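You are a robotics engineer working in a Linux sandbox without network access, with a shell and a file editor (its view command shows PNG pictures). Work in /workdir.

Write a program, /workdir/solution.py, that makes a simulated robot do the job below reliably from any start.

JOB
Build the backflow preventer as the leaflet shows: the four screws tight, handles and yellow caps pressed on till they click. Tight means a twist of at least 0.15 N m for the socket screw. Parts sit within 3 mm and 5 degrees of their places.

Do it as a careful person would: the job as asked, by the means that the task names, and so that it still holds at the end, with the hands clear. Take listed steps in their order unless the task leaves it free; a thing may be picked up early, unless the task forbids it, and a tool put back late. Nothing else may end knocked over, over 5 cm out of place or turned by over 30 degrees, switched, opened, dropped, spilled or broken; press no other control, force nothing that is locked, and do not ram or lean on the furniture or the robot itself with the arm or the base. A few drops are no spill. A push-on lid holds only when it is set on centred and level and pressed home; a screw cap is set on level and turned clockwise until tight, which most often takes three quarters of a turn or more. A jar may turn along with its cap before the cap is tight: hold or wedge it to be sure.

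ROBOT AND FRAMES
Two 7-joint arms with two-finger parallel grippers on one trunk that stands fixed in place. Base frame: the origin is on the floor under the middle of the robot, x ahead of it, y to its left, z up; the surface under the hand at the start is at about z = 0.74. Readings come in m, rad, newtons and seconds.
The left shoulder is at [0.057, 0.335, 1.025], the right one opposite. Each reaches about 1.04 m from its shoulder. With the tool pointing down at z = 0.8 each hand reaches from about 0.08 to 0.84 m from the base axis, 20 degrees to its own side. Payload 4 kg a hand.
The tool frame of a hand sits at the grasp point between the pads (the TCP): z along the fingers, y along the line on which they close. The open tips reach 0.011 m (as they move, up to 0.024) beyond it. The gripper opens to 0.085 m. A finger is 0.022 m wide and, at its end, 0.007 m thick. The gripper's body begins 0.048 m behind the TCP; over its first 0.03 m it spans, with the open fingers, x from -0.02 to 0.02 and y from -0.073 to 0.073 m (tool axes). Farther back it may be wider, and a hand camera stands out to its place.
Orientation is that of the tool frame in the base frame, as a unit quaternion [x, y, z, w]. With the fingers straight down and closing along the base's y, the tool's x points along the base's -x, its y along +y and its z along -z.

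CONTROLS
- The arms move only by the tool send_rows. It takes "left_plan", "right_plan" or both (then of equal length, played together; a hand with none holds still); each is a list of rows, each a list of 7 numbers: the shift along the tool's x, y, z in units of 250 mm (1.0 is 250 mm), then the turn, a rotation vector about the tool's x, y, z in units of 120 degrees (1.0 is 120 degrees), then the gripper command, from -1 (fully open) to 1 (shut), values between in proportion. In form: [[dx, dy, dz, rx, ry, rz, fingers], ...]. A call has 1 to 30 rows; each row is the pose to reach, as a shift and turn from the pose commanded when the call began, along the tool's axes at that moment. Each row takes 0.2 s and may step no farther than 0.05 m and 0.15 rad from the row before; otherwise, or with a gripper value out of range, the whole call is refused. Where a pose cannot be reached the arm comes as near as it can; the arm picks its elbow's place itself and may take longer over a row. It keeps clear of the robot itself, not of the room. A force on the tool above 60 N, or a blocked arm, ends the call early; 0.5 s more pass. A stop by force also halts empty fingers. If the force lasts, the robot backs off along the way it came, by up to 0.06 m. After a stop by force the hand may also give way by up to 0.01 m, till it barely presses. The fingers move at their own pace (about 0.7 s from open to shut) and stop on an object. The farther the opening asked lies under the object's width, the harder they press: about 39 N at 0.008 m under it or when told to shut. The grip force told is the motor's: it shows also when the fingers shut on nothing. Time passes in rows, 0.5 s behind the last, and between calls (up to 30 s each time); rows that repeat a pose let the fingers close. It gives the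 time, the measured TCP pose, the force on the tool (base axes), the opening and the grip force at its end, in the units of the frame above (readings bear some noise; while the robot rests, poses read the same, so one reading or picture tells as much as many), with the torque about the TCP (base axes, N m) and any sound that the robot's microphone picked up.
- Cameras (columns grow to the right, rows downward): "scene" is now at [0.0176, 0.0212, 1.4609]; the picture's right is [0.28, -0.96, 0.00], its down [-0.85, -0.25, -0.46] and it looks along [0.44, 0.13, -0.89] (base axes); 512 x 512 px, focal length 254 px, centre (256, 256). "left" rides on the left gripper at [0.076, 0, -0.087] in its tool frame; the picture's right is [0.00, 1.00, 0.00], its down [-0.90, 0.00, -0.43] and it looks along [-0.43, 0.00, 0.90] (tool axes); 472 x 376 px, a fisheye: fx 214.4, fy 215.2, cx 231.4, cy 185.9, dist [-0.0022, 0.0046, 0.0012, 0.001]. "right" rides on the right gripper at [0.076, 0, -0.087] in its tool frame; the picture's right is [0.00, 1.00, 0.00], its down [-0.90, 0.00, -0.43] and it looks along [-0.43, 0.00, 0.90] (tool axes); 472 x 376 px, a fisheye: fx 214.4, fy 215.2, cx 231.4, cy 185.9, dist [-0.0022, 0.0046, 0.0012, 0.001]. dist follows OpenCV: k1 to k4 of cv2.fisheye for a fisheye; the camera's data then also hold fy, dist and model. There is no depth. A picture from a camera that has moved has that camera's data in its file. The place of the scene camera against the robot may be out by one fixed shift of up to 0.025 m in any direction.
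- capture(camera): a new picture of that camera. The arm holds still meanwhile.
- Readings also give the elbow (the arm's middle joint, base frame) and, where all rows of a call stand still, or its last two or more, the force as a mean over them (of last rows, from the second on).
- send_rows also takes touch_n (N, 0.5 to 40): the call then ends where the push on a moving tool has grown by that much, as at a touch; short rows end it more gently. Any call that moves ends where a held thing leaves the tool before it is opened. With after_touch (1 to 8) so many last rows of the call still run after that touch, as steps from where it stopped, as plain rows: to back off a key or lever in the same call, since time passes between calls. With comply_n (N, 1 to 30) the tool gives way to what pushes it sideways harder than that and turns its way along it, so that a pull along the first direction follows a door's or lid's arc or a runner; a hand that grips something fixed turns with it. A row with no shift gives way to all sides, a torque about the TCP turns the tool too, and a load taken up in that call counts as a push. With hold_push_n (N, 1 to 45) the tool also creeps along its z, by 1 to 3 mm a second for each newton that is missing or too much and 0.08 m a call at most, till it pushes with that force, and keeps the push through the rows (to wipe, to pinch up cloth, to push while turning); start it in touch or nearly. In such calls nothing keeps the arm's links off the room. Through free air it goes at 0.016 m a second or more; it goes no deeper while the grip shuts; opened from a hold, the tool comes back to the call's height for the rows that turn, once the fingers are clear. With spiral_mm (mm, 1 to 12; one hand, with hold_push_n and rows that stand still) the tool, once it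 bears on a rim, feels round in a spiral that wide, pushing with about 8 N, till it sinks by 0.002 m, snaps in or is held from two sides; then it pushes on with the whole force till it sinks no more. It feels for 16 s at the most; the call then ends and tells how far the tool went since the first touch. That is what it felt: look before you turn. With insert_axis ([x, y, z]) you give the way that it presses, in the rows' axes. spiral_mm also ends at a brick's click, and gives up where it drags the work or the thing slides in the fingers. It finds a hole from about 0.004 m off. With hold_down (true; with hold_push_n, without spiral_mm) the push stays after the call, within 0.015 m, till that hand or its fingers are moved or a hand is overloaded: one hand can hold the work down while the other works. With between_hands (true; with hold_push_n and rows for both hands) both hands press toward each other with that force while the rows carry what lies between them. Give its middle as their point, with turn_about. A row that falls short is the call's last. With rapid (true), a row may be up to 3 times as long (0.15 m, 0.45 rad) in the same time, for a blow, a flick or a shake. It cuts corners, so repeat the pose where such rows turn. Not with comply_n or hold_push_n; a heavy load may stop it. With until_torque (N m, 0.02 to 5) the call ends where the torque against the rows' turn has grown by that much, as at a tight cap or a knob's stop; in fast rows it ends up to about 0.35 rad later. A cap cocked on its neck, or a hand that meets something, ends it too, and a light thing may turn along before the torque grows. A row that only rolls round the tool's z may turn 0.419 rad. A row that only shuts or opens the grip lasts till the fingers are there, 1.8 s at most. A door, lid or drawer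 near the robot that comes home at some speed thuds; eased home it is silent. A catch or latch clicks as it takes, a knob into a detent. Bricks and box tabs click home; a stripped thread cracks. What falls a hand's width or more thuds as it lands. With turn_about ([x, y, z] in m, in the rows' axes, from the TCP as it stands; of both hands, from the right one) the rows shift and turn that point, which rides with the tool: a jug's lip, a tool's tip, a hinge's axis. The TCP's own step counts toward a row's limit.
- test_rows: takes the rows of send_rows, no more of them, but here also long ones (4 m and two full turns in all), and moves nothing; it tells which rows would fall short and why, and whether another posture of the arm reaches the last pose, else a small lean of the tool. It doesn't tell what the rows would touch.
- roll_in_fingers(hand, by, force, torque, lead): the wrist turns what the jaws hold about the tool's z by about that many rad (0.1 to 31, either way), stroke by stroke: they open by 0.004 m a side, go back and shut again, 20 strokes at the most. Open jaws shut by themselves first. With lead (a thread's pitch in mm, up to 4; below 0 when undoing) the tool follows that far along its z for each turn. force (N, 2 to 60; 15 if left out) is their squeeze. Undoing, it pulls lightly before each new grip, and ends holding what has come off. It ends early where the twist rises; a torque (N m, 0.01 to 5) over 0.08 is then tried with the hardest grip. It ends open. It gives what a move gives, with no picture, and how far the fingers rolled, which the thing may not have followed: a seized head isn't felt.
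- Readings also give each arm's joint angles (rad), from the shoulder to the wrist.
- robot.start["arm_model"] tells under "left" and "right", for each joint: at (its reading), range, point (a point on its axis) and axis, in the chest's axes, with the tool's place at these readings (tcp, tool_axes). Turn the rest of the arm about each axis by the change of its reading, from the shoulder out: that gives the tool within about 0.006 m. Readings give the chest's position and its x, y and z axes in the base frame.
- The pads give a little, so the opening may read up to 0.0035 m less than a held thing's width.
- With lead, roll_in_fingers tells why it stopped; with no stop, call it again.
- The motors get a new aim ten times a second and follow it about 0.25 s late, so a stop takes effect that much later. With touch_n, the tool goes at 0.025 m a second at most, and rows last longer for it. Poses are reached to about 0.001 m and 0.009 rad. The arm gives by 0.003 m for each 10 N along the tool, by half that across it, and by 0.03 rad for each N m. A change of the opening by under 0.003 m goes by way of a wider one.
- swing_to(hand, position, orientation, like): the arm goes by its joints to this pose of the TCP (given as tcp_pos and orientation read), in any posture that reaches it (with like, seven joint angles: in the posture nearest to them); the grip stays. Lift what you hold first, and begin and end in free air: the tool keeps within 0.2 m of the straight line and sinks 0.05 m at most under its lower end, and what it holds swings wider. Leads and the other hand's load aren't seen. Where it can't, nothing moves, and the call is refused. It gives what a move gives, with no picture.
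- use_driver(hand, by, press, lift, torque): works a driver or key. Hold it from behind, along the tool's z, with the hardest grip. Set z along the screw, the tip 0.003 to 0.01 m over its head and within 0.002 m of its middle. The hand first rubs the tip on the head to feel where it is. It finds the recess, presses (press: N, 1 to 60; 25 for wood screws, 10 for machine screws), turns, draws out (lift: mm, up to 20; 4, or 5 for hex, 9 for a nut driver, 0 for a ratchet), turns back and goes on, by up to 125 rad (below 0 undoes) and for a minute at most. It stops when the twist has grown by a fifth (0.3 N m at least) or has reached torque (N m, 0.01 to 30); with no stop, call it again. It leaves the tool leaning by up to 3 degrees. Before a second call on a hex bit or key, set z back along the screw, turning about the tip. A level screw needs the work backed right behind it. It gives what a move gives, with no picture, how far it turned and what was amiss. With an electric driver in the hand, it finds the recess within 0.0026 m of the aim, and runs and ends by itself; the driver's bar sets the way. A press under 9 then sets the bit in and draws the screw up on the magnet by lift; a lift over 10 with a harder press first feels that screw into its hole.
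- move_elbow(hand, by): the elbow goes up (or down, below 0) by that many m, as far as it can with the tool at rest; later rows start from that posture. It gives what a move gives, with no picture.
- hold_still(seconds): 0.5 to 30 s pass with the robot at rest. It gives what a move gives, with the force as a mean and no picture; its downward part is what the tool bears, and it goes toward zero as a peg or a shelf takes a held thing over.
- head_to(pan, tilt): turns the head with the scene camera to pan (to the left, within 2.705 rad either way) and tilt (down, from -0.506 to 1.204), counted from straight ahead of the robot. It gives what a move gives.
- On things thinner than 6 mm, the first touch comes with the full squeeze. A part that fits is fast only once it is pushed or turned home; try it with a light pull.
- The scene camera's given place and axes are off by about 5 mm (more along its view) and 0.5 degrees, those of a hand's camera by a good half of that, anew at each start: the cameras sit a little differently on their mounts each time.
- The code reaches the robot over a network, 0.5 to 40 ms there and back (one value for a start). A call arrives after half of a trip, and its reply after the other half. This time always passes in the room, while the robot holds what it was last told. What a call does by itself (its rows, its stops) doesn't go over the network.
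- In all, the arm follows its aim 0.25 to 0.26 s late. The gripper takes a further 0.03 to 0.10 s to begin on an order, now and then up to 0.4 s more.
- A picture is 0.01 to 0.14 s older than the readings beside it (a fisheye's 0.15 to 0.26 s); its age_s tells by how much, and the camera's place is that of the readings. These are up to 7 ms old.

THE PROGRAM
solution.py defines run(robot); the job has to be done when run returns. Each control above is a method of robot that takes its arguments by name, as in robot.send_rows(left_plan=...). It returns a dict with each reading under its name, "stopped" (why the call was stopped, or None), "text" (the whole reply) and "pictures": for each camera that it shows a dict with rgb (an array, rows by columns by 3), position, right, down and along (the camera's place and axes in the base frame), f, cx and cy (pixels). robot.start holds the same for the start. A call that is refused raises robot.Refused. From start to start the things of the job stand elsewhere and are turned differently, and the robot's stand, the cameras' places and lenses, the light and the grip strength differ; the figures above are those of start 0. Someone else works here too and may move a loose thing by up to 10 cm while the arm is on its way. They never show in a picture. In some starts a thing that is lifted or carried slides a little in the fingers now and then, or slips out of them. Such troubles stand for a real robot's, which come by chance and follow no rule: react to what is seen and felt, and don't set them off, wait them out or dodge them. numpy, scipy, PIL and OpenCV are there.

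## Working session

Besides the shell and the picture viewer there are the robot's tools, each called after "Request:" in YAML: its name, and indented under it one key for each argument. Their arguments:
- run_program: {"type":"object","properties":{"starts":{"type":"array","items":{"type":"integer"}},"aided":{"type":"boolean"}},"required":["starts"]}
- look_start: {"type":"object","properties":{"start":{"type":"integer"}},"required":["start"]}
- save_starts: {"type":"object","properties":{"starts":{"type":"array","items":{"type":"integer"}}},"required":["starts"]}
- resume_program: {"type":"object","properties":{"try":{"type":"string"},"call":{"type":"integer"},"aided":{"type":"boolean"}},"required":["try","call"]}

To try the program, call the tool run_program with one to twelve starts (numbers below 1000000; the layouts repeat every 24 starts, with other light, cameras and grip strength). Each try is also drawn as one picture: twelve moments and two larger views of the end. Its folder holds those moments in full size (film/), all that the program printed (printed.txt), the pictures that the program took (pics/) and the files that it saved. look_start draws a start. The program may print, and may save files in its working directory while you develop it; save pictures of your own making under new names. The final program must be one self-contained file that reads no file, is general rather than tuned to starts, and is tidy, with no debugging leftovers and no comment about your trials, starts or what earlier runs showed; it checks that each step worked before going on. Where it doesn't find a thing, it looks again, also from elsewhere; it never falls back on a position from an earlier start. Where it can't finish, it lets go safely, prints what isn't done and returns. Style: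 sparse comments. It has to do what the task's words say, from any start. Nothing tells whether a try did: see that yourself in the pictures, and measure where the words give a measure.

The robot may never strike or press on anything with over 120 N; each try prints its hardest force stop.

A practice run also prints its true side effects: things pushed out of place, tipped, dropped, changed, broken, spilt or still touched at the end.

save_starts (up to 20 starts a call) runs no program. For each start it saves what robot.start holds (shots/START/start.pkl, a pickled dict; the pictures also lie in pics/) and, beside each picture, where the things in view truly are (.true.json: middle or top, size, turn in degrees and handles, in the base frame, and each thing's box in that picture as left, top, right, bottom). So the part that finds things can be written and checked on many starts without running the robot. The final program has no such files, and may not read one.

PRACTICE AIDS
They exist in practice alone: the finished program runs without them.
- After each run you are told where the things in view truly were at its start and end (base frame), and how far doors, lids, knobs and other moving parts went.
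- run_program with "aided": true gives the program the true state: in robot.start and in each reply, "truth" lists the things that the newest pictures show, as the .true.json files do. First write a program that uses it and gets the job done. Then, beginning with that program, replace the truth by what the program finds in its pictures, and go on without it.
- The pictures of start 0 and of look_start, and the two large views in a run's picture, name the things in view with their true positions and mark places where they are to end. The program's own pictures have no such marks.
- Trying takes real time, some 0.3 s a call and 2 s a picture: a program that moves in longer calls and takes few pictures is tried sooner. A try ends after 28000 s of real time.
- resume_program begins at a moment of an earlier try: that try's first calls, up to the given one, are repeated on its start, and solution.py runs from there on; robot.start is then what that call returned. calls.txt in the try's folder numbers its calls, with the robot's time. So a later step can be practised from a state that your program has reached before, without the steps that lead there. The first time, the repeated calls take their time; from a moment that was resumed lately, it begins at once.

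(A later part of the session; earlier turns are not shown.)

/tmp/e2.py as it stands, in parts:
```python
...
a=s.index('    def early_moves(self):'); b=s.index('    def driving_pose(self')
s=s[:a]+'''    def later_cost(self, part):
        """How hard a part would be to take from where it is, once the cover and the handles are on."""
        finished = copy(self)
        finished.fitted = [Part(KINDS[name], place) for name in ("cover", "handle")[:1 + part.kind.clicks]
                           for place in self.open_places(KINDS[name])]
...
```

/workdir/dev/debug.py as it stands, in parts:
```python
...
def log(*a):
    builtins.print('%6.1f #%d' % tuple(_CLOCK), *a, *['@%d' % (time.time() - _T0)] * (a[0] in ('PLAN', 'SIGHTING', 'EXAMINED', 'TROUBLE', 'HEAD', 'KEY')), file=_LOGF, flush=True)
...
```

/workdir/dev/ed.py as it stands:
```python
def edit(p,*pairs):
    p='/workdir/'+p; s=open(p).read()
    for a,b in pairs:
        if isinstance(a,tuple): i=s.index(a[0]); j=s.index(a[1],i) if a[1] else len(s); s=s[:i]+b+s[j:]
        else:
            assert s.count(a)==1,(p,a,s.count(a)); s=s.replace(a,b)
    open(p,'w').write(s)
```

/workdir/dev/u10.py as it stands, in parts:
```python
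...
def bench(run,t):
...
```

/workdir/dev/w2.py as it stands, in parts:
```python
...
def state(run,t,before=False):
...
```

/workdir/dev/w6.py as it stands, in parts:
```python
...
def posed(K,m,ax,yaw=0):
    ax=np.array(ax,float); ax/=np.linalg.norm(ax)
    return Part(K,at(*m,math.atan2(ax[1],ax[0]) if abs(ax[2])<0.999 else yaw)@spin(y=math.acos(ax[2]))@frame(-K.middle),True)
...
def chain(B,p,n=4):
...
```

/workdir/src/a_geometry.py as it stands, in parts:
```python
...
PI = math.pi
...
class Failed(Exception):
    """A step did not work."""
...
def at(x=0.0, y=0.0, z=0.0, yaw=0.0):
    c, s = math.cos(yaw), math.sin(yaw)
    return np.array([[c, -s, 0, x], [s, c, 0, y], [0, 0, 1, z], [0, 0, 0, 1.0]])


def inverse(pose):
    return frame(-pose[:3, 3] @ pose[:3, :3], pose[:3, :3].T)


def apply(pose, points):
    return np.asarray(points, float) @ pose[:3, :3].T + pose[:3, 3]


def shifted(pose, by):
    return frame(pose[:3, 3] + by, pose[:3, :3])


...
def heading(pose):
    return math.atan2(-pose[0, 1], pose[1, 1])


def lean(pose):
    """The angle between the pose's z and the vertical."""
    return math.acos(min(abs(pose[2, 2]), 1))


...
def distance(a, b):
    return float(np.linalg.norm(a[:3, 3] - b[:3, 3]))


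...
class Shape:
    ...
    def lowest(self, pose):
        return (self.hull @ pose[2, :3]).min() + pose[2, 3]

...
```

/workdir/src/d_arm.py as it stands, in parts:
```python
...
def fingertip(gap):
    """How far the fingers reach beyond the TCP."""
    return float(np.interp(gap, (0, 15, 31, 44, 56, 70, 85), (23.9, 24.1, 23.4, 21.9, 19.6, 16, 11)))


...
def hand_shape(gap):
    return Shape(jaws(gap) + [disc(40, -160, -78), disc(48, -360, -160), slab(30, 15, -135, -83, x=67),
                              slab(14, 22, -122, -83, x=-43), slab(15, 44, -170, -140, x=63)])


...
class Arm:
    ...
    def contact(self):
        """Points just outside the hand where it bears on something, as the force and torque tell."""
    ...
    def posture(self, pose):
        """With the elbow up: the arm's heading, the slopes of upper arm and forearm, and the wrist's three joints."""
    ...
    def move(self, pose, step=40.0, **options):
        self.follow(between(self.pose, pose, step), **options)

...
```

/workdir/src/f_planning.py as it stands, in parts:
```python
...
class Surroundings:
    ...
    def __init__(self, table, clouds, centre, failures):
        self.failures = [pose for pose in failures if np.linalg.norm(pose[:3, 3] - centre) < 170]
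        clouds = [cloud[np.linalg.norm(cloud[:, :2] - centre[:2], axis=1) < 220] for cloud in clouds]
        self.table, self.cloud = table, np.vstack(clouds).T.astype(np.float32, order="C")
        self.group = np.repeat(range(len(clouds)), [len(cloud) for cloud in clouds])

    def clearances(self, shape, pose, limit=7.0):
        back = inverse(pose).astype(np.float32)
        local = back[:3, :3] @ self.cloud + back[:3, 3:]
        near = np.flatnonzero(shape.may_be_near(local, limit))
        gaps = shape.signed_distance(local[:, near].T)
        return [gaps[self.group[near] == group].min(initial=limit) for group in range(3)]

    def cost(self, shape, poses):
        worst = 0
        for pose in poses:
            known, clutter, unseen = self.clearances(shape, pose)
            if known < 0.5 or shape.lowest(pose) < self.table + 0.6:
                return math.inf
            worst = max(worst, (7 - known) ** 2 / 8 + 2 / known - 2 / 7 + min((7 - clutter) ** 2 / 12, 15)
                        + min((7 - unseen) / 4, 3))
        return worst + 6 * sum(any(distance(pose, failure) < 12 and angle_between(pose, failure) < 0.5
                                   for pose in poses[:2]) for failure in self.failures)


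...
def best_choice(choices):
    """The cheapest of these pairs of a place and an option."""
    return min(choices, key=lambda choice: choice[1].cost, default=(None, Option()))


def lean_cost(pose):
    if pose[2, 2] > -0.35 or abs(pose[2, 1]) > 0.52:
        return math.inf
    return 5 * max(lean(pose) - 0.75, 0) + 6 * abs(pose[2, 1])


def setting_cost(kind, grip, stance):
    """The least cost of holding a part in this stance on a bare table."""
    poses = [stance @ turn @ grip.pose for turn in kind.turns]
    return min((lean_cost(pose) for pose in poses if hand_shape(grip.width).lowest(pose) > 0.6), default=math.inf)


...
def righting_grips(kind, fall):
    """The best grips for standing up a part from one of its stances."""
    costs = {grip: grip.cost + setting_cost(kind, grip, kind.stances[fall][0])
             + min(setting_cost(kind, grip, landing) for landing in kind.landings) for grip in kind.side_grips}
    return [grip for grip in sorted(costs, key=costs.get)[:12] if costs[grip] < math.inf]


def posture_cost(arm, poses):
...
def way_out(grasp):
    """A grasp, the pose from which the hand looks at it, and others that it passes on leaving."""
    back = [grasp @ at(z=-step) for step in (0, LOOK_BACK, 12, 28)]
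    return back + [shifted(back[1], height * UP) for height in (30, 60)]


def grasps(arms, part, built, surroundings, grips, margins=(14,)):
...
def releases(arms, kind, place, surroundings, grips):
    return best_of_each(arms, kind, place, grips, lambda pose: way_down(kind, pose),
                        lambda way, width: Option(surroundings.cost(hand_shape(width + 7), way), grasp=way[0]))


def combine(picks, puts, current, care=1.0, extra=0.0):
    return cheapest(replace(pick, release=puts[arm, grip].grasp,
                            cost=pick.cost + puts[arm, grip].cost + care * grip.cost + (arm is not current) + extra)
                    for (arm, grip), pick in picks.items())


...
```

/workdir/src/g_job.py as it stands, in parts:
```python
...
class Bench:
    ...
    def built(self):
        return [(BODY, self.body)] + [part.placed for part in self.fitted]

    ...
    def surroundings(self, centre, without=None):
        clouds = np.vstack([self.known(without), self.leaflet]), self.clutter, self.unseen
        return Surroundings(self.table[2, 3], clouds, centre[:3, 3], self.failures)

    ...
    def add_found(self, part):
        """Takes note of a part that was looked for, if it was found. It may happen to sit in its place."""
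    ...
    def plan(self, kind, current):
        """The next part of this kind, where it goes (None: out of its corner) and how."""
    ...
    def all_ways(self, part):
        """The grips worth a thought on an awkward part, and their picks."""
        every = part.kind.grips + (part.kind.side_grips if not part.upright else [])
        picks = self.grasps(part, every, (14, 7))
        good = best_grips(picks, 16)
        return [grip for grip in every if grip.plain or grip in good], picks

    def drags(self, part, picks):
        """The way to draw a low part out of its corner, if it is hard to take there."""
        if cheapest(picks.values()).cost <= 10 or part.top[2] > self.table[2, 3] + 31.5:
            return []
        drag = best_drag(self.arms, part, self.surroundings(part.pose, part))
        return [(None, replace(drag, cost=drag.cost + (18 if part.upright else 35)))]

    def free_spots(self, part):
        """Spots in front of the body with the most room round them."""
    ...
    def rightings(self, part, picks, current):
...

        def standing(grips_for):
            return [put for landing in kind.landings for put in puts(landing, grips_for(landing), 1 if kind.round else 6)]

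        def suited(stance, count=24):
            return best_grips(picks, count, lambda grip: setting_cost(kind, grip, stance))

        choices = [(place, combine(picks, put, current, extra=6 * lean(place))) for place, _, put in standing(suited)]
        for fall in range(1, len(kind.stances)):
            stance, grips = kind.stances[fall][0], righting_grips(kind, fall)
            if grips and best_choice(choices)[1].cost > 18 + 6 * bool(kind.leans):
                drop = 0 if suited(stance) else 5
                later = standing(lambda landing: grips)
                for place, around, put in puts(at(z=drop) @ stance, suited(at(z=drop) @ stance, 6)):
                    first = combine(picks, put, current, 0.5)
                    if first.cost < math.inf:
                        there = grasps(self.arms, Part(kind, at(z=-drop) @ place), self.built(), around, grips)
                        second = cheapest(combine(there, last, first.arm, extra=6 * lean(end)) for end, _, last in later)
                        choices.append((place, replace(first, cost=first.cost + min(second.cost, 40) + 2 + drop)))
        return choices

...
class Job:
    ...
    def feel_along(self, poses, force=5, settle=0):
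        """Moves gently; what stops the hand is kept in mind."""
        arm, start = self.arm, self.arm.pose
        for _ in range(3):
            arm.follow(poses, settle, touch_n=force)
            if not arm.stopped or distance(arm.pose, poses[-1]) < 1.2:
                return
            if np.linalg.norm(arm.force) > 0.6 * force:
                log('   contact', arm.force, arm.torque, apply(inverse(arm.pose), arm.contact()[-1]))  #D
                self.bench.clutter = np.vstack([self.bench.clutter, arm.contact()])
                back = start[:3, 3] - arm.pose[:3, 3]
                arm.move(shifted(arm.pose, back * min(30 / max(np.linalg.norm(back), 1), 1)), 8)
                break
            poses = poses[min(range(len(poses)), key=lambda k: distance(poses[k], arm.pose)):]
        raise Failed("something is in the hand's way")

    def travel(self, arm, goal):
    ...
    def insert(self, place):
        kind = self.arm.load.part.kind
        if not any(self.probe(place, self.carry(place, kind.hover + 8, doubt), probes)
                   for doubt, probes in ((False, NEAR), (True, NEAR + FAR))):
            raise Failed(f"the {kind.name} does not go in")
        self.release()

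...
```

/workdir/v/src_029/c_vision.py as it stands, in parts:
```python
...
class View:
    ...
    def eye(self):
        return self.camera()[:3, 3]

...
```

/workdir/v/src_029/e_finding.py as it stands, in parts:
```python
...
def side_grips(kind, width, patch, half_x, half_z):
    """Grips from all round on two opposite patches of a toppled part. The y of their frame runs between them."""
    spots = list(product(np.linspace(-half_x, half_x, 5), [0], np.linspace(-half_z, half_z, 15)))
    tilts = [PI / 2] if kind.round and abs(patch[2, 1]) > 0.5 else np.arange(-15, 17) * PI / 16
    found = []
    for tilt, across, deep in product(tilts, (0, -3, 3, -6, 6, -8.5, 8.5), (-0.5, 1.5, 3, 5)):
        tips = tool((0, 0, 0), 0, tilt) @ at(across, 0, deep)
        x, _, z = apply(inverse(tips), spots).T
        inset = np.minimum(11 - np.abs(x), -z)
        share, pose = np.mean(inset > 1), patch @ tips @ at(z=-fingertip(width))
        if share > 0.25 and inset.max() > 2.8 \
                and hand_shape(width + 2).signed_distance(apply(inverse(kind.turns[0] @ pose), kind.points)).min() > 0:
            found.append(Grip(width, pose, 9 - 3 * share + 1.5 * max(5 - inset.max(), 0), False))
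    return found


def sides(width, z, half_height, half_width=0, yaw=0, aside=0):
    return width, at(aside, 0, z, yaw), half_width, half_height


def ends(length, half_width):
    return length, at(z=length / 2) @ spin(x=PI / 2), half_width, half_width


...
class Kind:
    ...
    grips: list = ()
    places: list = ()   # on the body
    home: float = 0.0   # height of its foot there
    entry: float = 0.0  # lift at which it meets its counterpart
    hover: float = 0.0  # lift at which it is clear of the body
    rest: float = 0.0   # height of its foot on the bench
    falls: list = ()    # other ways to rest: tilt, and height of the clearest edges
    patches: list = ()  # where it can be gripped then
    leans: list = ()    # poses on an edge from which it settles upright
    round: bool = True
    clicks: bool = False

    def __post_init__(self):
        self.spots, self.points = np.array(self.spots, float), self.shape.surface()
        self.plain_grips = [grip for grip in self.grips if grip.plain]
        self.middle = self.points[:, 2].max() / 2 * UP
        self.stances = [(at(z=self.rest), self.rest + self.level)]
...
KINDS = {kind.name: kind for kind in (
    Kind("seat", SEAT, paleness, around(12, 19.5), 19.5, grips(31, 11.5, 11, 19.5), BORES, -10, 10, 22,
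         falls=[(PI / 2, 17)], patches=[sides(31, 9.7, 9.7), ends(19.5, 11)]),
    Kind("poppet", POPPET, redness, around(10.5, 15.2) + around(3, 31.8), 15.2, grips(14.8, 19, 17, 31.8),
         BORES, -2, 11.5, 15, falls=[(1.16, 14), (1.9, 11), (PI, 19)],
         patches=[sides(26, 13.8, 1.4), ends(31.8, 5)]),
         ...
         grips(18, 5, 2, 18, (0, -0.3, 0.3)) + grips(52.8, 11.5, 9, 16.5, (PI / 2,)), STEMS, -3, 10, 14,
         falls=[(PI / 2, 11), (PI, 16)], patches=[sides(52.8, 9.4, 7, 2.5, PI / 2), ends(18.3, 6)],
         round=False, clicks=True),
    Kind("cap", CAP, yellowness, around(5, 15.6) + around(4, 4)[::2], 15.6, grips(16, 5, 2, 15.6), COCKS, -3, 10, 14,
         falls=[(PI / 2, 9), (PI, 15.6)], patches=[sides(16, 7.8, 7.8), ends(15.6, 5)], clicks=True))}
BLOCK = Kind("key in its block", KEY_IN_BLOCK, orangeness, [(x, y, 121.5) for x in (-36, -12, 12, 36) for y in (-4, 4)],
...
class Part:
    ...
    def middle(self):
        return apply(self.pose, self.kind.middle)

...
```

View /workdir/v/a.png

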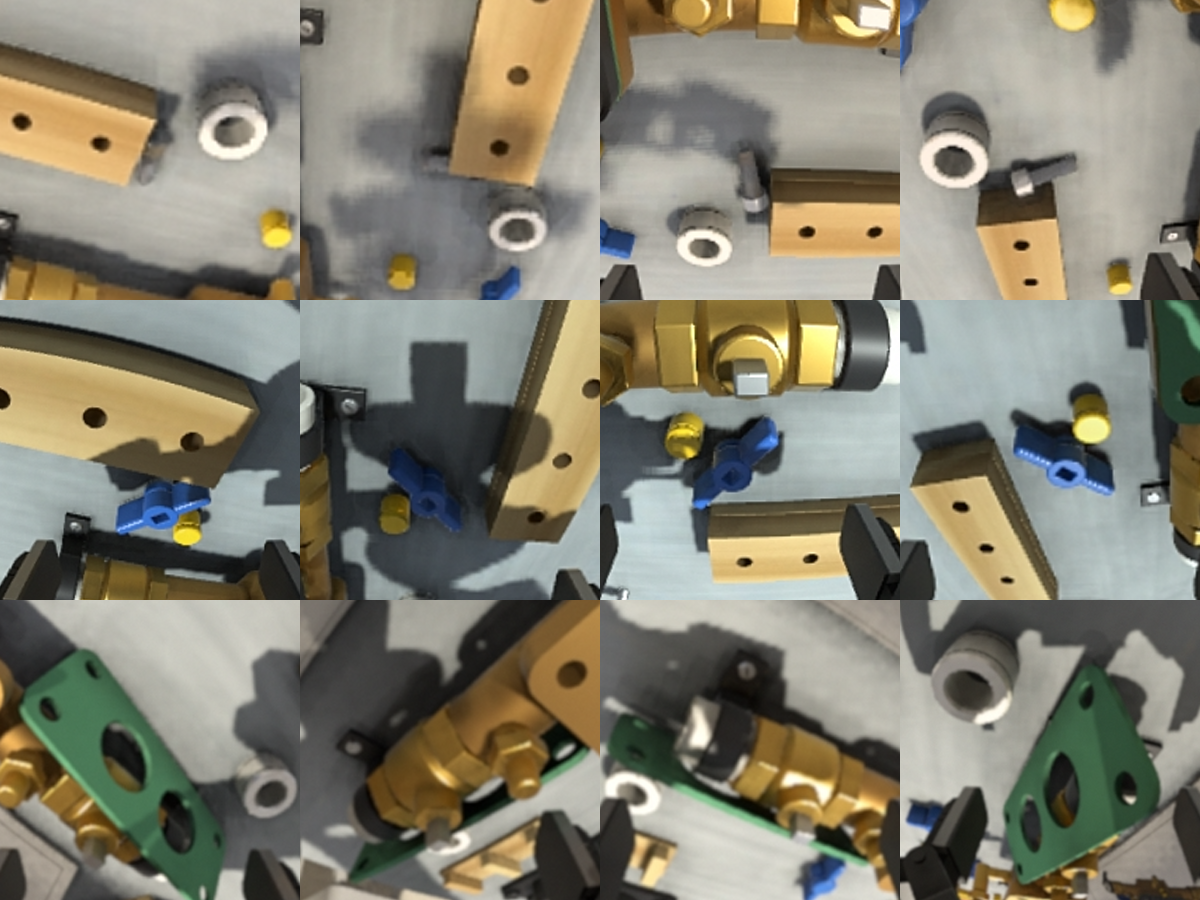

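```bash
cd /workdir && for r in 020 021 022 023 024 025 026 027 028 029; do echo "$r ($(ls -d runs/${r}_start*/ 2>/dev/null | wc -l)): $(grep -H "TROUBLE.*slipped\|SLID" runs/${r}_start*/log.txt 2>/dev/null | sed -e 's/runs.[0-9]*_start//' -e 's/.log.txt.*TROUBLE the/:/' -e 's/ slipped.*//' -e 's/.log.txt.*SLID/:slid/' | tr '\n' ' ')"; done
cat > dev/c5.py <<'E'
from w6 import *
C2=[('029_start3',1028,'cap',(318.12,81.46,747.8),(0,0,-1)),('029_start2',518,'poppet',(700.47,-18.22,752.91),(-0.83,-0.39,0.4)),('029_start3',340,'screw',(496.8,-12.67,744.9),(-0.97,-0.19,0.12)),('029_start4',570,'handle',(480.42,-35.15,749.15),(0,0,-1),np.radians(47))]
def case2(i):
    r,t,k,m,ax,*y=C2[i]; B=state(r,t); K=KINDS[k]; p=posed(K,m,ax,*y); B.loose=[q for q in B.loose if q.kind is not K or np.linalg.norm(q.middle-p.middle)>25]; B.add_found(p); return B,p
if __name__=='__main__':
  for i in map(int,sys.argv[1:]):
    B,p=case2(i); t=time.time(); grips,picks=B.all_ways(p); print(i,p.kind.name,(inverse(B.body)@p.pose)[:3,3].round(),'picks',sorted(round(o.cost,1) for o in picks.values())[:8],len(picks),'spots',len(B.free_spots(p)),'drag',[d.cost for _,d in B.drags(p,picks)],'%.0fs'%(time.time()-t))
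    print('   near',[(q.kind.name,(q.middle-p.middle).round()) for q in B.loose if q is not p and np.linalg.norm(q.middle-p.middle)<70])
    print('   ',chain(B,p),flush=True)
E
export OMP_NUM_THREADS=1 OPENBLAS_NUM_THREADS=1; (timeout 550 python3 dev/c5.py 0 2 > v/o1.txt 2>&1 &  timeout 550 python3 dev/c5.py 1 3 > v/o2.txt 2>&1; wait); cat v/o1.txt v/o2.txt
```

```text
020 (4): 
021 (1): 
022 (3): 
023 (3): 
024 (2): 
025 (2): 
026 (12): 24: cover 
027 (12): 3:slid 
028 (12): 38: cover 38:slid 42: cover 45:slid 45: key 
029 (12): 3: screw 4: screw 4: screw 6:slid 6:slid 9:slid 
0 cap [-277.   -9.  -44.] picks [np.float64(0.0), np.float64(0.0), np.float64(0.0), np.float64(0.0), np.float64(0.0), np.float64(0.0), np.float64(0.0), np.float64(0.0)] 338 spots 3 drag [] 10s
   near [('screw', array([36., 26.,  9.]))]
    lay 76 r w16 23>-67 (11s) | lay 46 l w16 0>0 (2s) | lay 46 l w16 0>0 (2s) | lay 46 l w16 0>0 (3s)
2 screw [-82. -99. -57.] picks [np.float64(18.1), np.float64(18.1), np.float64(18.1), np.float64(18.3), np.float64(18.3), np.float64(18.3), np.float64(19.1), np.float64(19.3)] 302 spots 3 drag [np.float64(50.620402392252394)] 52s
   near [('seat', array([-38.,  26.,   5.]))]
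    lay 37 r w8 -4>-4 (49s) | stand 12 r w13 -27>56 (2s)
1 poppet [-31.  -2. -53.] picks [inf, inf, inf, inf, inf, inf, inf, inf] 586 spots 3 drag [inf] 3s
   near []
    FAIL
3 handle [ -64. -125.  -42.] picks [np.float64(6.8), np.float64(6.8), np.float64(7.0), np.float64(7.1), np.float64(7.1), np.float64(7.2), np.float64(7.3), np.float64(7.3)] 406 spots 3 drag [] 6s
   near [('cap', array([ 8., 16., -1.]))]
    lay 46 l w53 -45>45 (5s) | stand 17 r w53 45>-45 (3s)
```

```bash
cd /workdir && cat > dev/c6.py <<'E'
from c5 import *
B,p=case2(0); K=p.kind
print('body',B.body[:3,3],np.degrees(heading(B.body)),[(q.kind.name,q.middle.round()[:2]) for q in B.loose])
for spot in B.free_spots(p):
    around=B.surroundings(spot,p); print('spot',spot[:3,3],around.cost(K.shape,[spot@at(z=1)]))
    for fall in (1,2):
        g=righting_grips(K,fall); print('  fall',fall,[(x.width,round(np.degrees(lean(x.pose))),round(x.cost,1)) for x in g])
        if g:
            put=releases(B.arms,K,spot,around,g); print('    stand',sorted(round(float(o.cost),1) for o in put.values())[:6])
            for k in range(0,12,2):
                there=grasps(B.arms,Part(K,spot@at(yaw=k*PI/6)@K.stances[fall][0]),B.built(),around,g); print('    pick',k,sorted(round(float(o.cost),1) for o in there.values())[:6],combine(there,put,None).cost)
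E
export OMP_NUM_THREADS=1 OPENBLAS_NUM_THREADS=1; timeout 550 python3 dev/c6.py
```

```text
body [595.04  89.92 800.  ] -0.029999999999999992 [('seat', array([458.,  13.])), ('cap', array([ 538., -114.])), ('key in its block', array([611., 342.])), ('seat', array([390., 177.])), ('poppet', array([460., 183.])), ('poppet', array([ 339., -147.])), ('handle', array([455.,  86.])), ('handle', array([646., 145.])), ('screw', array([ 422., -175.])), ('screw', array([355., 108.])), ('cap', array([318.,  81.]))]
spot [380.02  45.03 740.  ] 0
  fall 1 [(16, 23, np.float64(10.4))]
    stand [0.0, 0.2]
    pick 0 [inf, inf] inf
    pick 2 [inf, inf] inf
    pick 4 [inf, inf] inf
    pick 6 [inf, inf] inf
    pick 8 [inf, inf] inf
    pick 10 [inf, inf] inf
  fall 2 []
spot [335.01  30.06 740.  ] 0
  fall 1 [(16, 23, np.float64(10.4))]
    stand [0.0, 0.0]
    pick 0 [inf, inf] inf
    pick 2 [inf, inf] inf
    pick 4 [inf, inf] inf
    pick 6 [inf, inf] inf
    pick 8 [inf, inf] inf
    pick 10 [inf, inf] inf
  fall 2 []
spot [409.97 -44.98 740.  ] 0
  fall 1 [(16, 23, np.float64(10.4))]
    stand [0.5, 0.6]
    pick 0 [inf, inf] inf
    pick 2 [inf, inf] inf
    pick 4 [inf, inf] inf
    pick 6 [inf, inf] inf
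    pick 8 [inf, inf] inf
    pick 10 [inf, inf] inf
  fall 2 []
```

```bash
cd /workdir && cat > dev/c6.py <<'E'
from c5 import *
B,p=case2(0); K=p.kind
spot=B.free_spots(p)[0]; around=B.surroundings(spot,p); g=righting_grips(K,1)[0]
print([ (round(np.degrees(lean(x.pose))),round(x.cost,1),x.width) for x in K.side_grips if setting_cost(K,x,np.eye(4))<99 and lean(x.pose)>0.3])
for k in range(0,12,2):
    P=spot@at(yaw=k*PI/6)@K.stances[1][0]
    for t in K.turns:
        G=P@t@g.pose
        if lean_cost(G)<99 and hand_shape(16).lowest(G)>740:
            w=way_out(G); print(k,'%.2f'%lean(G),'cam z %.2f'%G[2,0],'low %.1f'%(hand_shape(16).lowest(G)-740),'%.1f'%(hand_shape(30).lowest(G)-740),around.cost(hand_shape(30),w),[(round(min(map(a.spare_reach,w[:2]))),a.posture(G)[3:],round(posture_cost(a,w[:2]),1) if posture_cost(a,w[:2])<99 else 'inf') for a in B.arms])
E
export OMP_NUM_THREADS=1 OPENBLAS_NUM_THREADS=1; timeout 550 python3 dev/c6.py
```

```text
[(67, np.float64(8.0), 16), (67, np.float64(8.0), 16), (67, np.float64(7.2), 16), (67, np.float64(7.2), 16), (56, np.float64(9.7), 16), (56, np.float64(9.7), 16), (56, np.float64(7.4), 16), (56, np.float64(6.8), 16), (56, np.float64(6.6), 16), (56, np.float64(9.7), 16), (56, np.float64(7.4), 16), (56, np.float64(7.2), 16), (56, np.float64(7.2), 16), (45, np.float64(7.8), 16), (45, np.float64(7.4), 16), (45, np.float64(7.8), 16), (45, np.float64(7.4), 16), (45, np.float64(7.0), 16), (45, np.float64(6.4), 16), (45, np.float64(7.8), 16), (45, np.float64(7.4), 16), (45, np.float64(7.2), 16), (45, np.float64(7.2), 16), (34, np.float64(7.8), 16), (34, np.float64(7.8), 16), (34, np.float64(7.4), 16), (34, np.float64(7.0), 16), (34, np.float64(7.8), 16), (34, np.float64(7.4), 16), (34, np.float64(7.0), 16), (34, np.float64(6.6),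 16), (34, np.float64(7.8), 16), (34, np.float64(7.4), 16), (34, np.float64(7.0), 16), (34, np.float64(7.0), 16), (22, np.float64(7.8), 16), (22, np.float64(7.4), 16), (22, np.float64(7.2), 16), (22, np.float64(7.8), 16), (22, np.float64(7.4), 16), (22, np.float64(7.8), 16), (22, np.float64(7.4), 16), (22, np.float64(7.2), 16), (22, np.float64(10.4), 16), (22, np.float64(7.8), 16), (22, np.float64(7.4), 16), (22, np.float64(7.2), 16), (22, np.float64(6.8), 16), (22, np.float64(7.8), 16), (22, np.float64(7.4), 16), (22, np.float64(7.2), 16), (22, np.float64(6.8), 16), (23, np.float64(7.8), 16), (23, np.float64(7.4), 16), (23, np.float64(7.2), 16), (23, np.float64(7.8), 16), (23, np.float64(7.4), 16), (23, np.float64(7.2), 16), (23, np.float64(7.8), 16), (23, np.float64(7.4), 16), (23, np.float64(7.8), 16), (23, np.float64(7.4), 16), (23, np.float64(7.2), 16), (23, np.float64(6.8), 16), (23, np.float64(10.4), 16), (23, np.float64(7.8), 16), (23, np.float64(7.4), 16), (23, np.float64(7.2), 16), (23, np.float64(6.8), 16), (34, np.float64(7.8), 16), (34, np.float64(7.8), 16), (34, np.float64(7.4), 16), (34, np.float64(7.0), 16), (34, np.float64(7.8), 16), (34, np.float64(7.4), 16), (34, np.float64(7.0), 16), (34, np.float64(6.6), 16), (34, np.float64(7.8), 16), (34, np.float64(7.4), 16), (34, np.float64(7.0), 16), (34, np.float64(7.0), 16), (45, np.float64(7.8), 16), (45, np.float64(7.4), 16), (45, np.float64(7.8), 16), (45, np.float64(7.4), 16), (45, np.float64(7.0), 16), (45, np.float64(6.4), 16), (45, np.float64(7.8), 16), (45, np.float64(7.4), 16), (45, np.float64(7.2), 16), (45, np.float64(7.2), 16)]
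0 1.18 cam z 0.92 low 1.4 1.4 inf [(-17, array([-0.46,  2.11,  2.72]), 'inf'), (-57, array([ 0.73,  2.35, -2.35]), 'inf')]
2 1.18 cam z 0.92 low 1.4 1.4 inf [(216, array([-1.01,  1.31,  2.89]), 'inf'), (-129, array([-0.19,  2.56,  2.94]), 'inf')]
4 1.18 cam z 0.92 low 1.4 1.4 inf [(-110, array([-2.28,  1.78, -2.43]), 'inf'), (-69, array([-0.74,  1.84,  2.54]), 'inf')]
6 1.18 cam z 0.92 low 1.4 1.4 0 [(-3, array([1.76, 1.22, 2.77]), 'inf'), (-3, array([-1.62,  1.18, -3.11]), 'inf')]
8 1.18 cam z 0.92 low 1.4 1.4 inf [(-48, array([ 0.74,  1.59, -2.73]), 'inf'), (-95, array([2.7 , 1.85, 2.82]), 'inf')]
10 1.18 cam z 0.92 low 1.4 1.4 inf [(-58, array([ 0.3 ,  2.53, -2.82]), 'inf'), (212, array([ 1.17,  1.28, -2.84]), 'inf')]
```

```bash
cd /workdir && cat > dev/c7.py <<'E'
from core import *
def tilt(K,g,stance):
    P=[stance@t@g.pose for t in K.turns]; P=[p for p in P if hand_shape(g.width).lowest(p)>0.6 and lean_cost(p)<99]
    return P and round(np.degrees(lean(min(P,key=lean_cost)))*-np.sign(min(P,key=lean_cost)[2,0]))
for n in sys.argv[1:]:
    K=KINDS[n]
    for fall in range(1,len(K.stances)):
        print(n,len(K.side_grips),fall,[(g.width,tilt(K,g,K.stances[fall][0]),[tilt(K,g,l) for l in K.landings],round(float(g.cost),1)) for g in righting_grips(K,fall)])
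E
export OMP_NUM_THREADS=1 OPENBLAS_NUM_THREADS=1; timeout 550 python3 dev/c7.py seat poppet screw handle cap cover | sed 's/np.int64//g'
```

```text
seat 722 1 [(31, 45, [-45], 7.0), (31, 45, [-45], 7.0), (31, -45, [45], 7.0), (31, -45, [45], 7.0), (31, 45, [-45], 7.4), (31, 45, [-45], 7.4), (31, 45, [-45], 7.4), (31, -45, [45], 7.4), (31, -45, [45], 7.4), (31, -45, [45], 7.4), (31, 34, [-56], 6.8), (31, -56, [34], 6.8)]
poppet 466 1 [(26, -33, [34], 6.0), (26, -33, [34], 6.0), (26, 33, [-34], 6.0), (26, 33, [-34], 6.0), (26, -44, [23], 6.0), (26, -44, [23], 6.0), (26, -44, [23], 6.0), (26, 44, [-22], 6.0), (26, 44, [-22], 6.0), (26, 44, [-22], 6.0), (26, 21, [-45], 6.0), (26, 21, [-45], 6.0)]
poppet 466 2 [(26, -64, [45], 7.5), (26, -64, [45], 7.5), (26, 41, [-67], 8.2), (26, 41, [-67], 8.2)]
poppet 466 3 []
screw 1029 1 [(13, 38, [-45], 8.1), (13, -38, [45], 8.1), (13, -49, [34], 8.0), (13, 49, [-34], 8.0), (13, 16, [-67], 6.8), (13, 38, [-45], 8.8), (13, -38, [45], 8.8), (13, 27, [-56], 8.2), (13, -27, [56], 8.2), (13, -49, [34], 9.0), (13, 49, [-34], 9.0), (13, 27, [-56], 8.5)]
screw 1029 2 []
handle 1666 1 [(52.8, 45, [-45], 7.9), (52.8, -45, [45], 7.9), (52.8, -56, [34], 7.8), (52.8, 34, [-56], 8.0), (52.8, -67, [23], 8.0), (52.8, 23, [-67], 8.9), (52.8, 23, [-67], 9.0)]
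handle 1666 2 []
cap 716 1 [(16, -67, [23], 10.4)]
cap 716 2 []
cover 944 1 [(80.4, -34, [[], [], 39, [], 39], 6.0), (80.4, 34, [[], [], -39, [], -39], 6.0), (80.4, -45, [[], [], 27, [], 27], 6.0), (80.4, -45, [[], [], 27, [], 27], 6.0), (80.4, 45, [-67, [], -27, [], -27], 6.0), (80.4, 45, [-67, [], -27, [], -27], 6.0), (80.4, -34, [[], [], 39, [], 39], 6.6), (80.4, 34, [[], [], -39, [], -39], 6.6), (80.4, -45, [[], [], 27, [], 27], 6.4), (80.4, -45, [[], [], 27, [], 27], 6.4), (80.4, 45, [-67, [], -27, [], -27], 6.4), (80.4, 45, [-67, [], -27, [], -27], 6.4)]
cover 944 2 [(56, 56, [[], -66, [], -66, []], 6.8), (56, 56, [[], -66, [], -66, []], 6.8), (56, 56, [[], -66, [], -66, []], 7.1), (56, 56, [[], -66, [], -66, []], 7.1), (56, -68, [[], 55, [], 55, []], 7.1), (56, -68, [[], 55, [], 55, []], 7.2), (56, 56, [[], -66, [], -66, []], 7.3), (56, -68, [[], 55, [], 55, []], 7.4), (56, 56, [[], -66, [], -66, []], 7.4), (56, 56, [[], -66, [], -66, []], 7.5), (56, -68, [[], 55, [], 55, []], 7.5), (56, 56, [[], -66, [], -66, []], 7.6)]
```

```bash
cd /workdir && python3 - <<'E'
import sys; sys.path.insert(0,'dev')
from ed import edit
edit('src/e_finding.py',("(0, -3, 3, -6, 6, -8.5, 8.5), (-0.5, 1.5, 3, 5))","(0, -2, 2, -4, 4, -6, 6, -8.5, 8.5), (-1.2, 1, 3, 5))"))
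E
export OMP_NUM_THREADS=1 OPENBLAS_NUM_THREADS=1; timeout 550 python3 dev/c7.py seat poppet screw handle cap cover | sed 's/np.int64//g' | cut -c1-330; cat dev/k7.py
```

```text
seat 929 1 [(31, 45, [-45], 6.6), (31, -45, [45], 6.6), (31, 45, [-45], 7.0), (31, 45, [-45], 7.0), (31, 45, [-45], 7.0), (31, -45, [45], 7.0), (31, -45, [45], 7.0), (31, -45, [45], 7.0), (31, 34, [-56], 6.4), (31, 45, [-45], 7.4), (31, 45, [-45], 7.4), (31, -45, [45], 7.4)]
poppet 572 1 [(26, -33, [34], 6.0), (26, -33, [34], 6.0), (26, -33, [34], 6.0), (26, -33, [34], 6.0), (26, 33, [-34], 6.0), (26, 33, [-34], 6.0), (26, 33, [-34], 6.0), (26, 33, [-34], 6.0), (26, -44, [23], 6.0), (26, -44, [23], 6.0), (26, -44, [23], 6.0), (26, -44, [23], 6.0)]
poppet 572 2 [(26, -64, [45], 6.0), (26, -64, [45], 7.5), (26, -64, [45], 7.5), (26, -64, [45], 7.5), (26, 41, [-67], 8.2), (26, 41, [-67], 8.2)]
poppet 572 3 []
screw 1248 1 [(13, 38, [-45], 8.1), (13, -38, [45], 8.1), (13, -49, [34], 8.0), (13, 49, [-34], 8.0), (13, 16, [-67], 6.8), (13, 38, [-45], 8.8), (13, -38, [45], 8.8), (13, 27, [-56], 8.2), (13, -27, [56], 8.2), (13, 38, [-45], 9.4), (13, -49, [34], 9.0), (13, 49, [-34], 9.0)]
screw 1248 2 []
handle 2064 1 [(52.8, 45, [-45], 8.1), (52.8, 45, [-45], 8.1), (52.8, -45, [45], 8.1), (52.8, -45, [45], 8.1), (52.8, -56, [34], 8.0), (52.8, -56, [34], 8.0), (52.8, 23, [-67], 7.6), (52.8, -67, [23], 8.1), (52.8, -56, [34], 9.2), (52.8, -67, [23], 10.0)]
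handle 2064 2 []
cap 916 1 [(16, 34, [-56], 11.0), (16, -67, [23], 11.1)]
cap 916 2 []
cover 1163 1 [(80.4, -34, [[], [], 39, [], 39], 6.0), (80.4, 34, [[], [], -39, [], -39], 6.0), (80.4, -34, [[], [], 39, [], 39], 6.2), (80.4, 34, [[], [], -39, [], -39], 6.2), (80.4, -45, [[], [], 27, [], 27], 6.0), (80.4, -45, [[], [], 27, [], 27], 6.0), (80.4, 45, [-67, [], -27, [], -27], 6.0), (80.4, 45, [-67, [], -27, [], -2
cover 1163 2 [(56, 56, [[], -66, [], -66, []], 6.8), (56, 56, [[], -66, [], -66, []], 6.8), (56, 56, [[], -66, [], -66, []], 7.0), (56, 56, [[], -66, [], -66, []], 7.1), (56, 56, [[], -66, [], -66, []], 7.1), (56, -68, [[], 55, [], 55, []], 7.1), (56, -68, [[], 55, [], 55, []], 7.2), (56, 56, [[], -66, [], -66, []], 7.2), (56, -
from w6 import *
run='028_start42'; B=state(run,311,True); K=KINDS['cover']
B.fitted=[Part(KINDS[n],p) for n in ('seat','poppet','gasket') for p in B.open_places(KINDS[n])]
B.mishap=np.array([466,202,876.])
if sys.argv[1]=='see':
    t0=time.time(); F=B.find_lost(shots(run,311,337)[1][:8],K)
    for p in F[:3]: print('%.2f/%.0f'%(p.score,p.weight),p.middle.round(),p.pose[:3,2],time.time()-t0,flush=True)
    VERB[0]=1; V=shots(run,340,406.05)[1][:4]; print([v.t for v in V])
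    p=B.find_exactly(V,F[0]); print(p.middle,p.pose[:3,2],np.degrees(heading(p.pose)),time.time()-t0,flush=True)
    VERB[0]=0; B.add_found(p); print(chain(B,p),flush=True)
else:
    print(len(K.side_grips),[len(righting_grips(K,f)) for f in (1,2)],[(g.width,round(g.cost)) for f in (1,2) for g in righting_grips(K,f)[:3]],flush=True)
    L=list(B.loose)
    for fall,x,y,yaw in ((1,430,60,0.3),(2,430,60,0.0),(2,430,60,1.57),(1,400,200,1.6),(2,480,-30,0.8),(1,480,-30,2.5)):
        p=Part(K,at(x,y,740,yaw)@K.stances[fall][0],True); B.loose=[q for q in L if KDTree(p.points[:,:2]).query(q.middle[:2])[0]>25]; B.add_found(p)
        print(fall,x,y,yaw,chain(B,p),flush=True)
```

```bash
cd /workdir && cat > dev/c8.py <<'E'
from core import *
K=KINDS['cap']
for g in K.side_grips:
    if abs(lean(g.pose)-PI/4)<0.01 and g.width==16 and g.pose[2,2]<0 and hand_shape(16).lowest(g.pose)>-1:
        print('%.1f'%g.cost,apply(g.pose,(0,0,fingertip(16))),g.pose[:3,2],'up %.2f'%hand_shape(16).lowest(g.pose),'lying %.2f'%max(hand_shape(16).lowest(K.stances[1][0]@t@g.pose) for t in K.turns))
print(K.middle,K.stances[1][0])
E
export OMP_NUM_THREADS=1 OPENBLAS_NUM_THREADS=1; timeout 550 python3 dev/c8.py | head -30
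```

```text
9.0 [0.85 0.   8.65] [-0.71  0.   -0.71] up 0.87 lying 0.46
7.4 [-0.71  0.    7.09] [-0.71  0.   -0.71] up -0.69 lying -1.09
10.2 [2.26 0.   7.23] [-0.71  0.   -0.71] up -0.54 lying 1.88
9.0 [-0.57  0.   10.06] [-0.71  0.   -0.71] up 2.28 lying -0.95
7.4 [-2.12  0.    8.51] [-0.71  0.   -0.71] up 0.73 lying -2.51
7.0 [-3.54  0.    7.09] [-0.71  0.   -0.71] up -0.69 lying -3.92
9.0 [-1.98  0.   11.48] [-0.71  0.   -0.71] up 3.70 lying -2.37
7.4 [-3.54  0.    9.92] [-0.71  0.   -0.71] up 2.14 lying -3.92
7.0 [-4.95  0.    8.51] [-0.71  0.   -0.71] up 0.73 lying -5.34
6.4 [-6.36  0.    7.09] [-0.71  0.   -0.71] up -0.69 lying -6.75
9.0 [-3.39  0.   12.89] [-0.71  0.   -0.71] up 5.11 lying -3.78
7.4 [-4.95  0.   11.34] [-0.71  0.   -0.71] up 3.56 lying -5.34
7.0 [-6.36  0.    9.92] [-0.71  0.   -0.71] up 2.14 lying -6.75
6.4 [-7.78  0.    8.51] [-0.71  0.   -0.71] up 0.73 lying -8.17
9.0 [-5.16  0.   14.66] [-0.71  0.   -0.71] up 6.88 lying -5.55
7.4 [-6.72  0.   13.1 ] [-0.71  0.   -0.71] up 5.33 lying -7.10
7.2 [-8.13  0.   11.69] [-0.71  0.   -0.71] up 3.91 lying -8.52
7.2 [-9.55  0.   10.27] [-0.71  0.   -0.71] up 2.50 lying -9.93
9.0 [-0.85  0.    8.65] [ 0.71  0.   -0.71] up 0.87 lying 0.46
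7.4 [0.71 0.   7.09] [ 0.71  0.   -0.71] up -0.69 lying -1.09
9.0 [ 0.57  0.   10.06] [ 0.71  0.   -0.71] up 2.28 lying -0.95
7.4 [2.12 0.   8.51] [ 0.71  0.   -0.71] up 0.73 lying -2.51
7.0 [3.54 0.   7.09] [ 0.71  0.   -0.71] up -0.69 lying -3.92
10.2 [-2.26  0.    7.23] [ 0.71  0.   -0.71] up -0.54 lying 1.88
9.0 [ 1.98  0.   11.48] [ 0.71  0.   -0.71] up 3.70 lying -2.37
7.4 [3.54 0.   9.92] [ 0.71  0.   -0.71] up 2.14 lying -3.92
7.0 [4.95 0.   8.51] [ 0.71  0.   -0.71] up 0.73 lying -5.34
6.4 [6.36 0.   7.09] [ 0.71  0.   -0.71] up -0.69 lying -6.75
9.0 [ 3.39  0.   12.89] [ 0.71  0.   -0.71] up 5.11 lying -3.78
7.4 [ 4.95  0.   11.34] [ 0.71  0.   -0.71] up 3.56 lying -5.34
```

```bash
cd /workdir && python3 - <<'E'
import sys; sys.path.insert(0,'dev')
from ed import edit
edit('src/e_finding.py',("(0, -2, 2, -4, 4, -6, 6, -8.5, 8.5), (-1.2, 1, 3, 5))","(0, -3, 3, -6, 6, -8.5, 8.5), (-0.5, 1.5, 3, 5))"),
("    leans: list = ()    # poses on an edge from which it settles upright","    leans: list = ()    # poses on an edge or in the air from which it settles upright"),
("patches=[sides(16, 7.8, 7.8), ends(15.6, 5)], clicks=True))}","patches=[sides(16, 7.8, 7.8), ends(15.6, 5)], leans=[at(z=5)],\n         clicks=True))}"),
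("ends(18.3, 6)],\n         round=False","ends(18.3, 6)],\n         leans=[at(z=3)], round=False"))
E
export OMP_NUM_THREADS=1 OPENBLAS_NUM_THREADS=1; timeout 550 python3 dev/c7.py handle cap | sed 's/np.int64//g' | cut -c1-430;  (timeout 500 python3 dev/c5.py 0 3 > v/o1.txt 2>&1 &  timeout 500 python3 dev/k7.py plan > v/o2.txt 2>&1; wait); cat v/o1.txt v/o2.txt | sed 's/np.float64//g'
```

```text
handle 1666 1 [(52.8, 45, [[], -45], 7.4), (52.8, -45, [[], 45], 7.4), (52.8, 45, [-45, -45], 7.9), (52.8, 45, [[], -45], 7.9), (52.8, -45, [45, 45], 7.9), (52.8, -45, [[], 45], 7.9), (52.8, 34, [[], -56], 7.3), (52.8, -56, [[], 34], 7.4), (52.8, -56, [[], 34], 7.6), (52.8, -56, [34, 34], 7.8), (52.8, 34, [[], -56], 8.0), (52.8, 34, [-56, -56], 8.0)]
handle 1666 2 []
cap 716 1 [(16, 45, [[], -45], 7.9), (16, -45, [[], 45], 7.9), (16, -56, [[], 34], 8.8), (16, -56, [[], 34], 8.9), (16, 23, [[], -67], 8.0), (16, 45, [[], -45], 10.1), (16, -45, [[], 45], 10.1), (16, 34, [[], -56], 9.7), (16, -56, [[], 34], 10.1), (16, -67, [[], 23], 9.3), (16, -67, [23, 23], 10.4), (16, -67, [[], 23], 10.7)]
cap 716 2 []
0 cap [-277.   -9.  -44.] picks [(0.0), (0.0), (0.0), (0.0), (0.0), (0.0), (0.0), (0.0)] 338 spots 3 drag [] 9s
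   near [('screw', array([36., 26.,  9.]))]
    lay 68 r w16 23>-67 (11s) | lay 20 r w16 0>0 (4s) | stand 14 r w16 45>-45 (1s)
3 handle [ -64. -125.  -42.] picks [(6.8), (6.8), (7.0), (7.1), (7.1), (7.2), (7.3), (7.3)] 406 spots 3 drag [] 5s
   near [('cap', array([ 8., 16., -1.]))]
    lay 44 l w53 -45>45 (6s) | stand 15 r w53 45>-45 (2s)
944 [12, 12] [(80.4, 6), (80.4, 6), (80.4, 6), (56, 7), (56, 7), (56, 7)]
1 430 60 0.3 lean 17 r w80 12>-61 (1s)
2 430 60 0.0 lean 21 l w56 56>-66 (3s)
2 430 60 1.57 lean 20 r w56 56>-66 (2s)
1 400 200 1.6 lean 13 l w80 45>-27 (1s)
2 480 -30 0.8 lean 21 r w56 56>-66 (5s)
1 480 -30 2.5 lean 12 r w80 45>-27 (2s)
```

```bash
cd /workdir && python3 - <<'E'
import sys; sys.path.insert(0,'dev')
from ed import edit
edit('src/g_job.py',
('''        for fall in range(1, len(kind.stances)):
            stance, grips = kind.stances[fall][0], righting_grips(kind, fall)
            if grips and best_choice(choices)[1].cost > 18 + 6 * bool(kind.leans):
                drop = 0 if suited(stance) else 5
''','''        for drop, fall in product((0, 5), range(1, len(kind.stances))):
            stance, grips = kind.stances[fall][0], righting_grips(kind, fall)
            if grips and best_choice(choices)[1].cost > 18 + 6 * bool(kind.leans) + 3 * drop:
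'''),
(('''            if np.linalg.norm(arm.force) > 0.6 * force:
                log(''','''        raise Failed("something is in the hand's way")'''),
'''            if np.linalg.norm(arm.force) > 0.6 * force:
                break
            poses = poses[min(range(len(poses)), key=lambda k: distance(poses[k], arm.pose)):]
        if np.linalg.norm(arm.force) > 2.5:
            log('   contact', arm.force, arm.torque, apply(inverse(arm.pose), arm.contact()[-1]))  #D
            self.bench.clutter = np.vstack([self.bench.clutter, arm.contact()])
        back = start[:3, 3] - arm.pose[:3, 3]
        arm.move(shifted(arm.pose, back * min(30 / max(np.linalg.norm(back), 1), 1)), 8)
'''))
edit('src/f_planning.py',
('''        self.failures = [pose for pose in failures if np.linalg.norm(pose[:3, 3] - centre) < 170]
''','''        self.failures = [pose for pose in failures if np.linalg.norm(pose[:3, 3] - centre) < 170]
        self.wariness = 1 + 3 * sum(np.linalg.norm(pose[:3, 3] - centre) < 45 for pose in failures)
'''),
('''            worst = max(worst, (7 - known) ** 2 / 8 + 2 / known - 2 / 7 + min((7 - clutter) ** 2 / 12, 15)
                        + min((7 - unseen) / 4, 3))''','''            worst = max(worst, (7 - known) ** 2 / 8 + 2 / known - 2 / 7 + min((7 - unseen) / 4, 3)
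                        + self.wariness * min((7 - clutter) ** 2 / 12, 15))'''))
E
cat > dev/c9.py <<'E'
from c5 import *
for i in map(int,sys.argv[1:]):
    B,p=case2(i)
    for k in range(3):
        t=time.time(); q,place,o=B.plan(p.kind,None); ar=B.surroundings(p.pose,p)
        print(i,k,'drag' if place is None else 'move','%.1f'%o.cost,'w',o.width,o.margin,'tilt %.2f'%lean(o.grasp),o.grasp[:3,3],'->',(o.release-o.grasp)[:3,3],np.array(ar.clearances(hand_shape(o.width+o.margin),o.grasp)),'%.0fs'%(time.time()-t),flush=True)
        B.failures.append(o.grasp)
E
export OMP_NUM_THREADS=1 OPENBLAS_NUM_THREADS=1; (timeout 500 python3 dev/c9.py 2 > v/o1.txt 2>&1 &  (timeout 200 python3 dev/c9.py 3; timeout 200 python3 dev/c5.py 0) > v/o2.txt 2>&1; wait); cat v/o1.txt v/o2.txt | sed 's/np.float64//g'
```

```text
2 0 move 36.8 w 8 14 tilt 0.08 [506.47 -10.78 765.64] -> [-101.6    55.79    0.  ] [  7.   -11.2   -7.46] 67s
2 1 drag 55.1 w 0 0.0 tilt 0.97 [474.78  -2.79 775.8 ] -> [28.58 16.5   0.  ] [6.7  3.37 4.97] 84s
2 2 drag 55.5 w 64 0.0 tilt 0.97 [492.73  20.27 772.21] -> [23.33 23.33  0.  ] [5.48 2.98 4.76] 65s
3 0 move 44.2 w 52.8 14 tilt 0.79 [470.43 -45.86 763.55] -> [-199.96   46.1    -0.59] [  7.   -20.33 -19.13] 12s
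3 1 move 95.2 w 52.8 14 tilt 0.79 [470.43 -45.86 763.55] -> [-199.96   46.1    -0.59] [  7.   -20.33 -19.13] 8s
3 2 move 146.2 w 52.8 14 tilt 0.79 [470.43 -45.86 763.55] -> [-199.96   46.1    -0.59] [  7.   -20.33 -19.13] 7s
0 cap [-277.   -9.  -44.] picks [(0.0), (0.0), (0.0), (0.0), (0.0), (0.0), (0.0), (0.0)] 338 spots 3 drag [] 9s
   near [('screw', array([36., 26.,  9.]))]
    lay 49 r w16 45>-45 (14s) | lay 20 r w16 0>0 (9s) | stand 14 r w16 45>-45 (3s)
```

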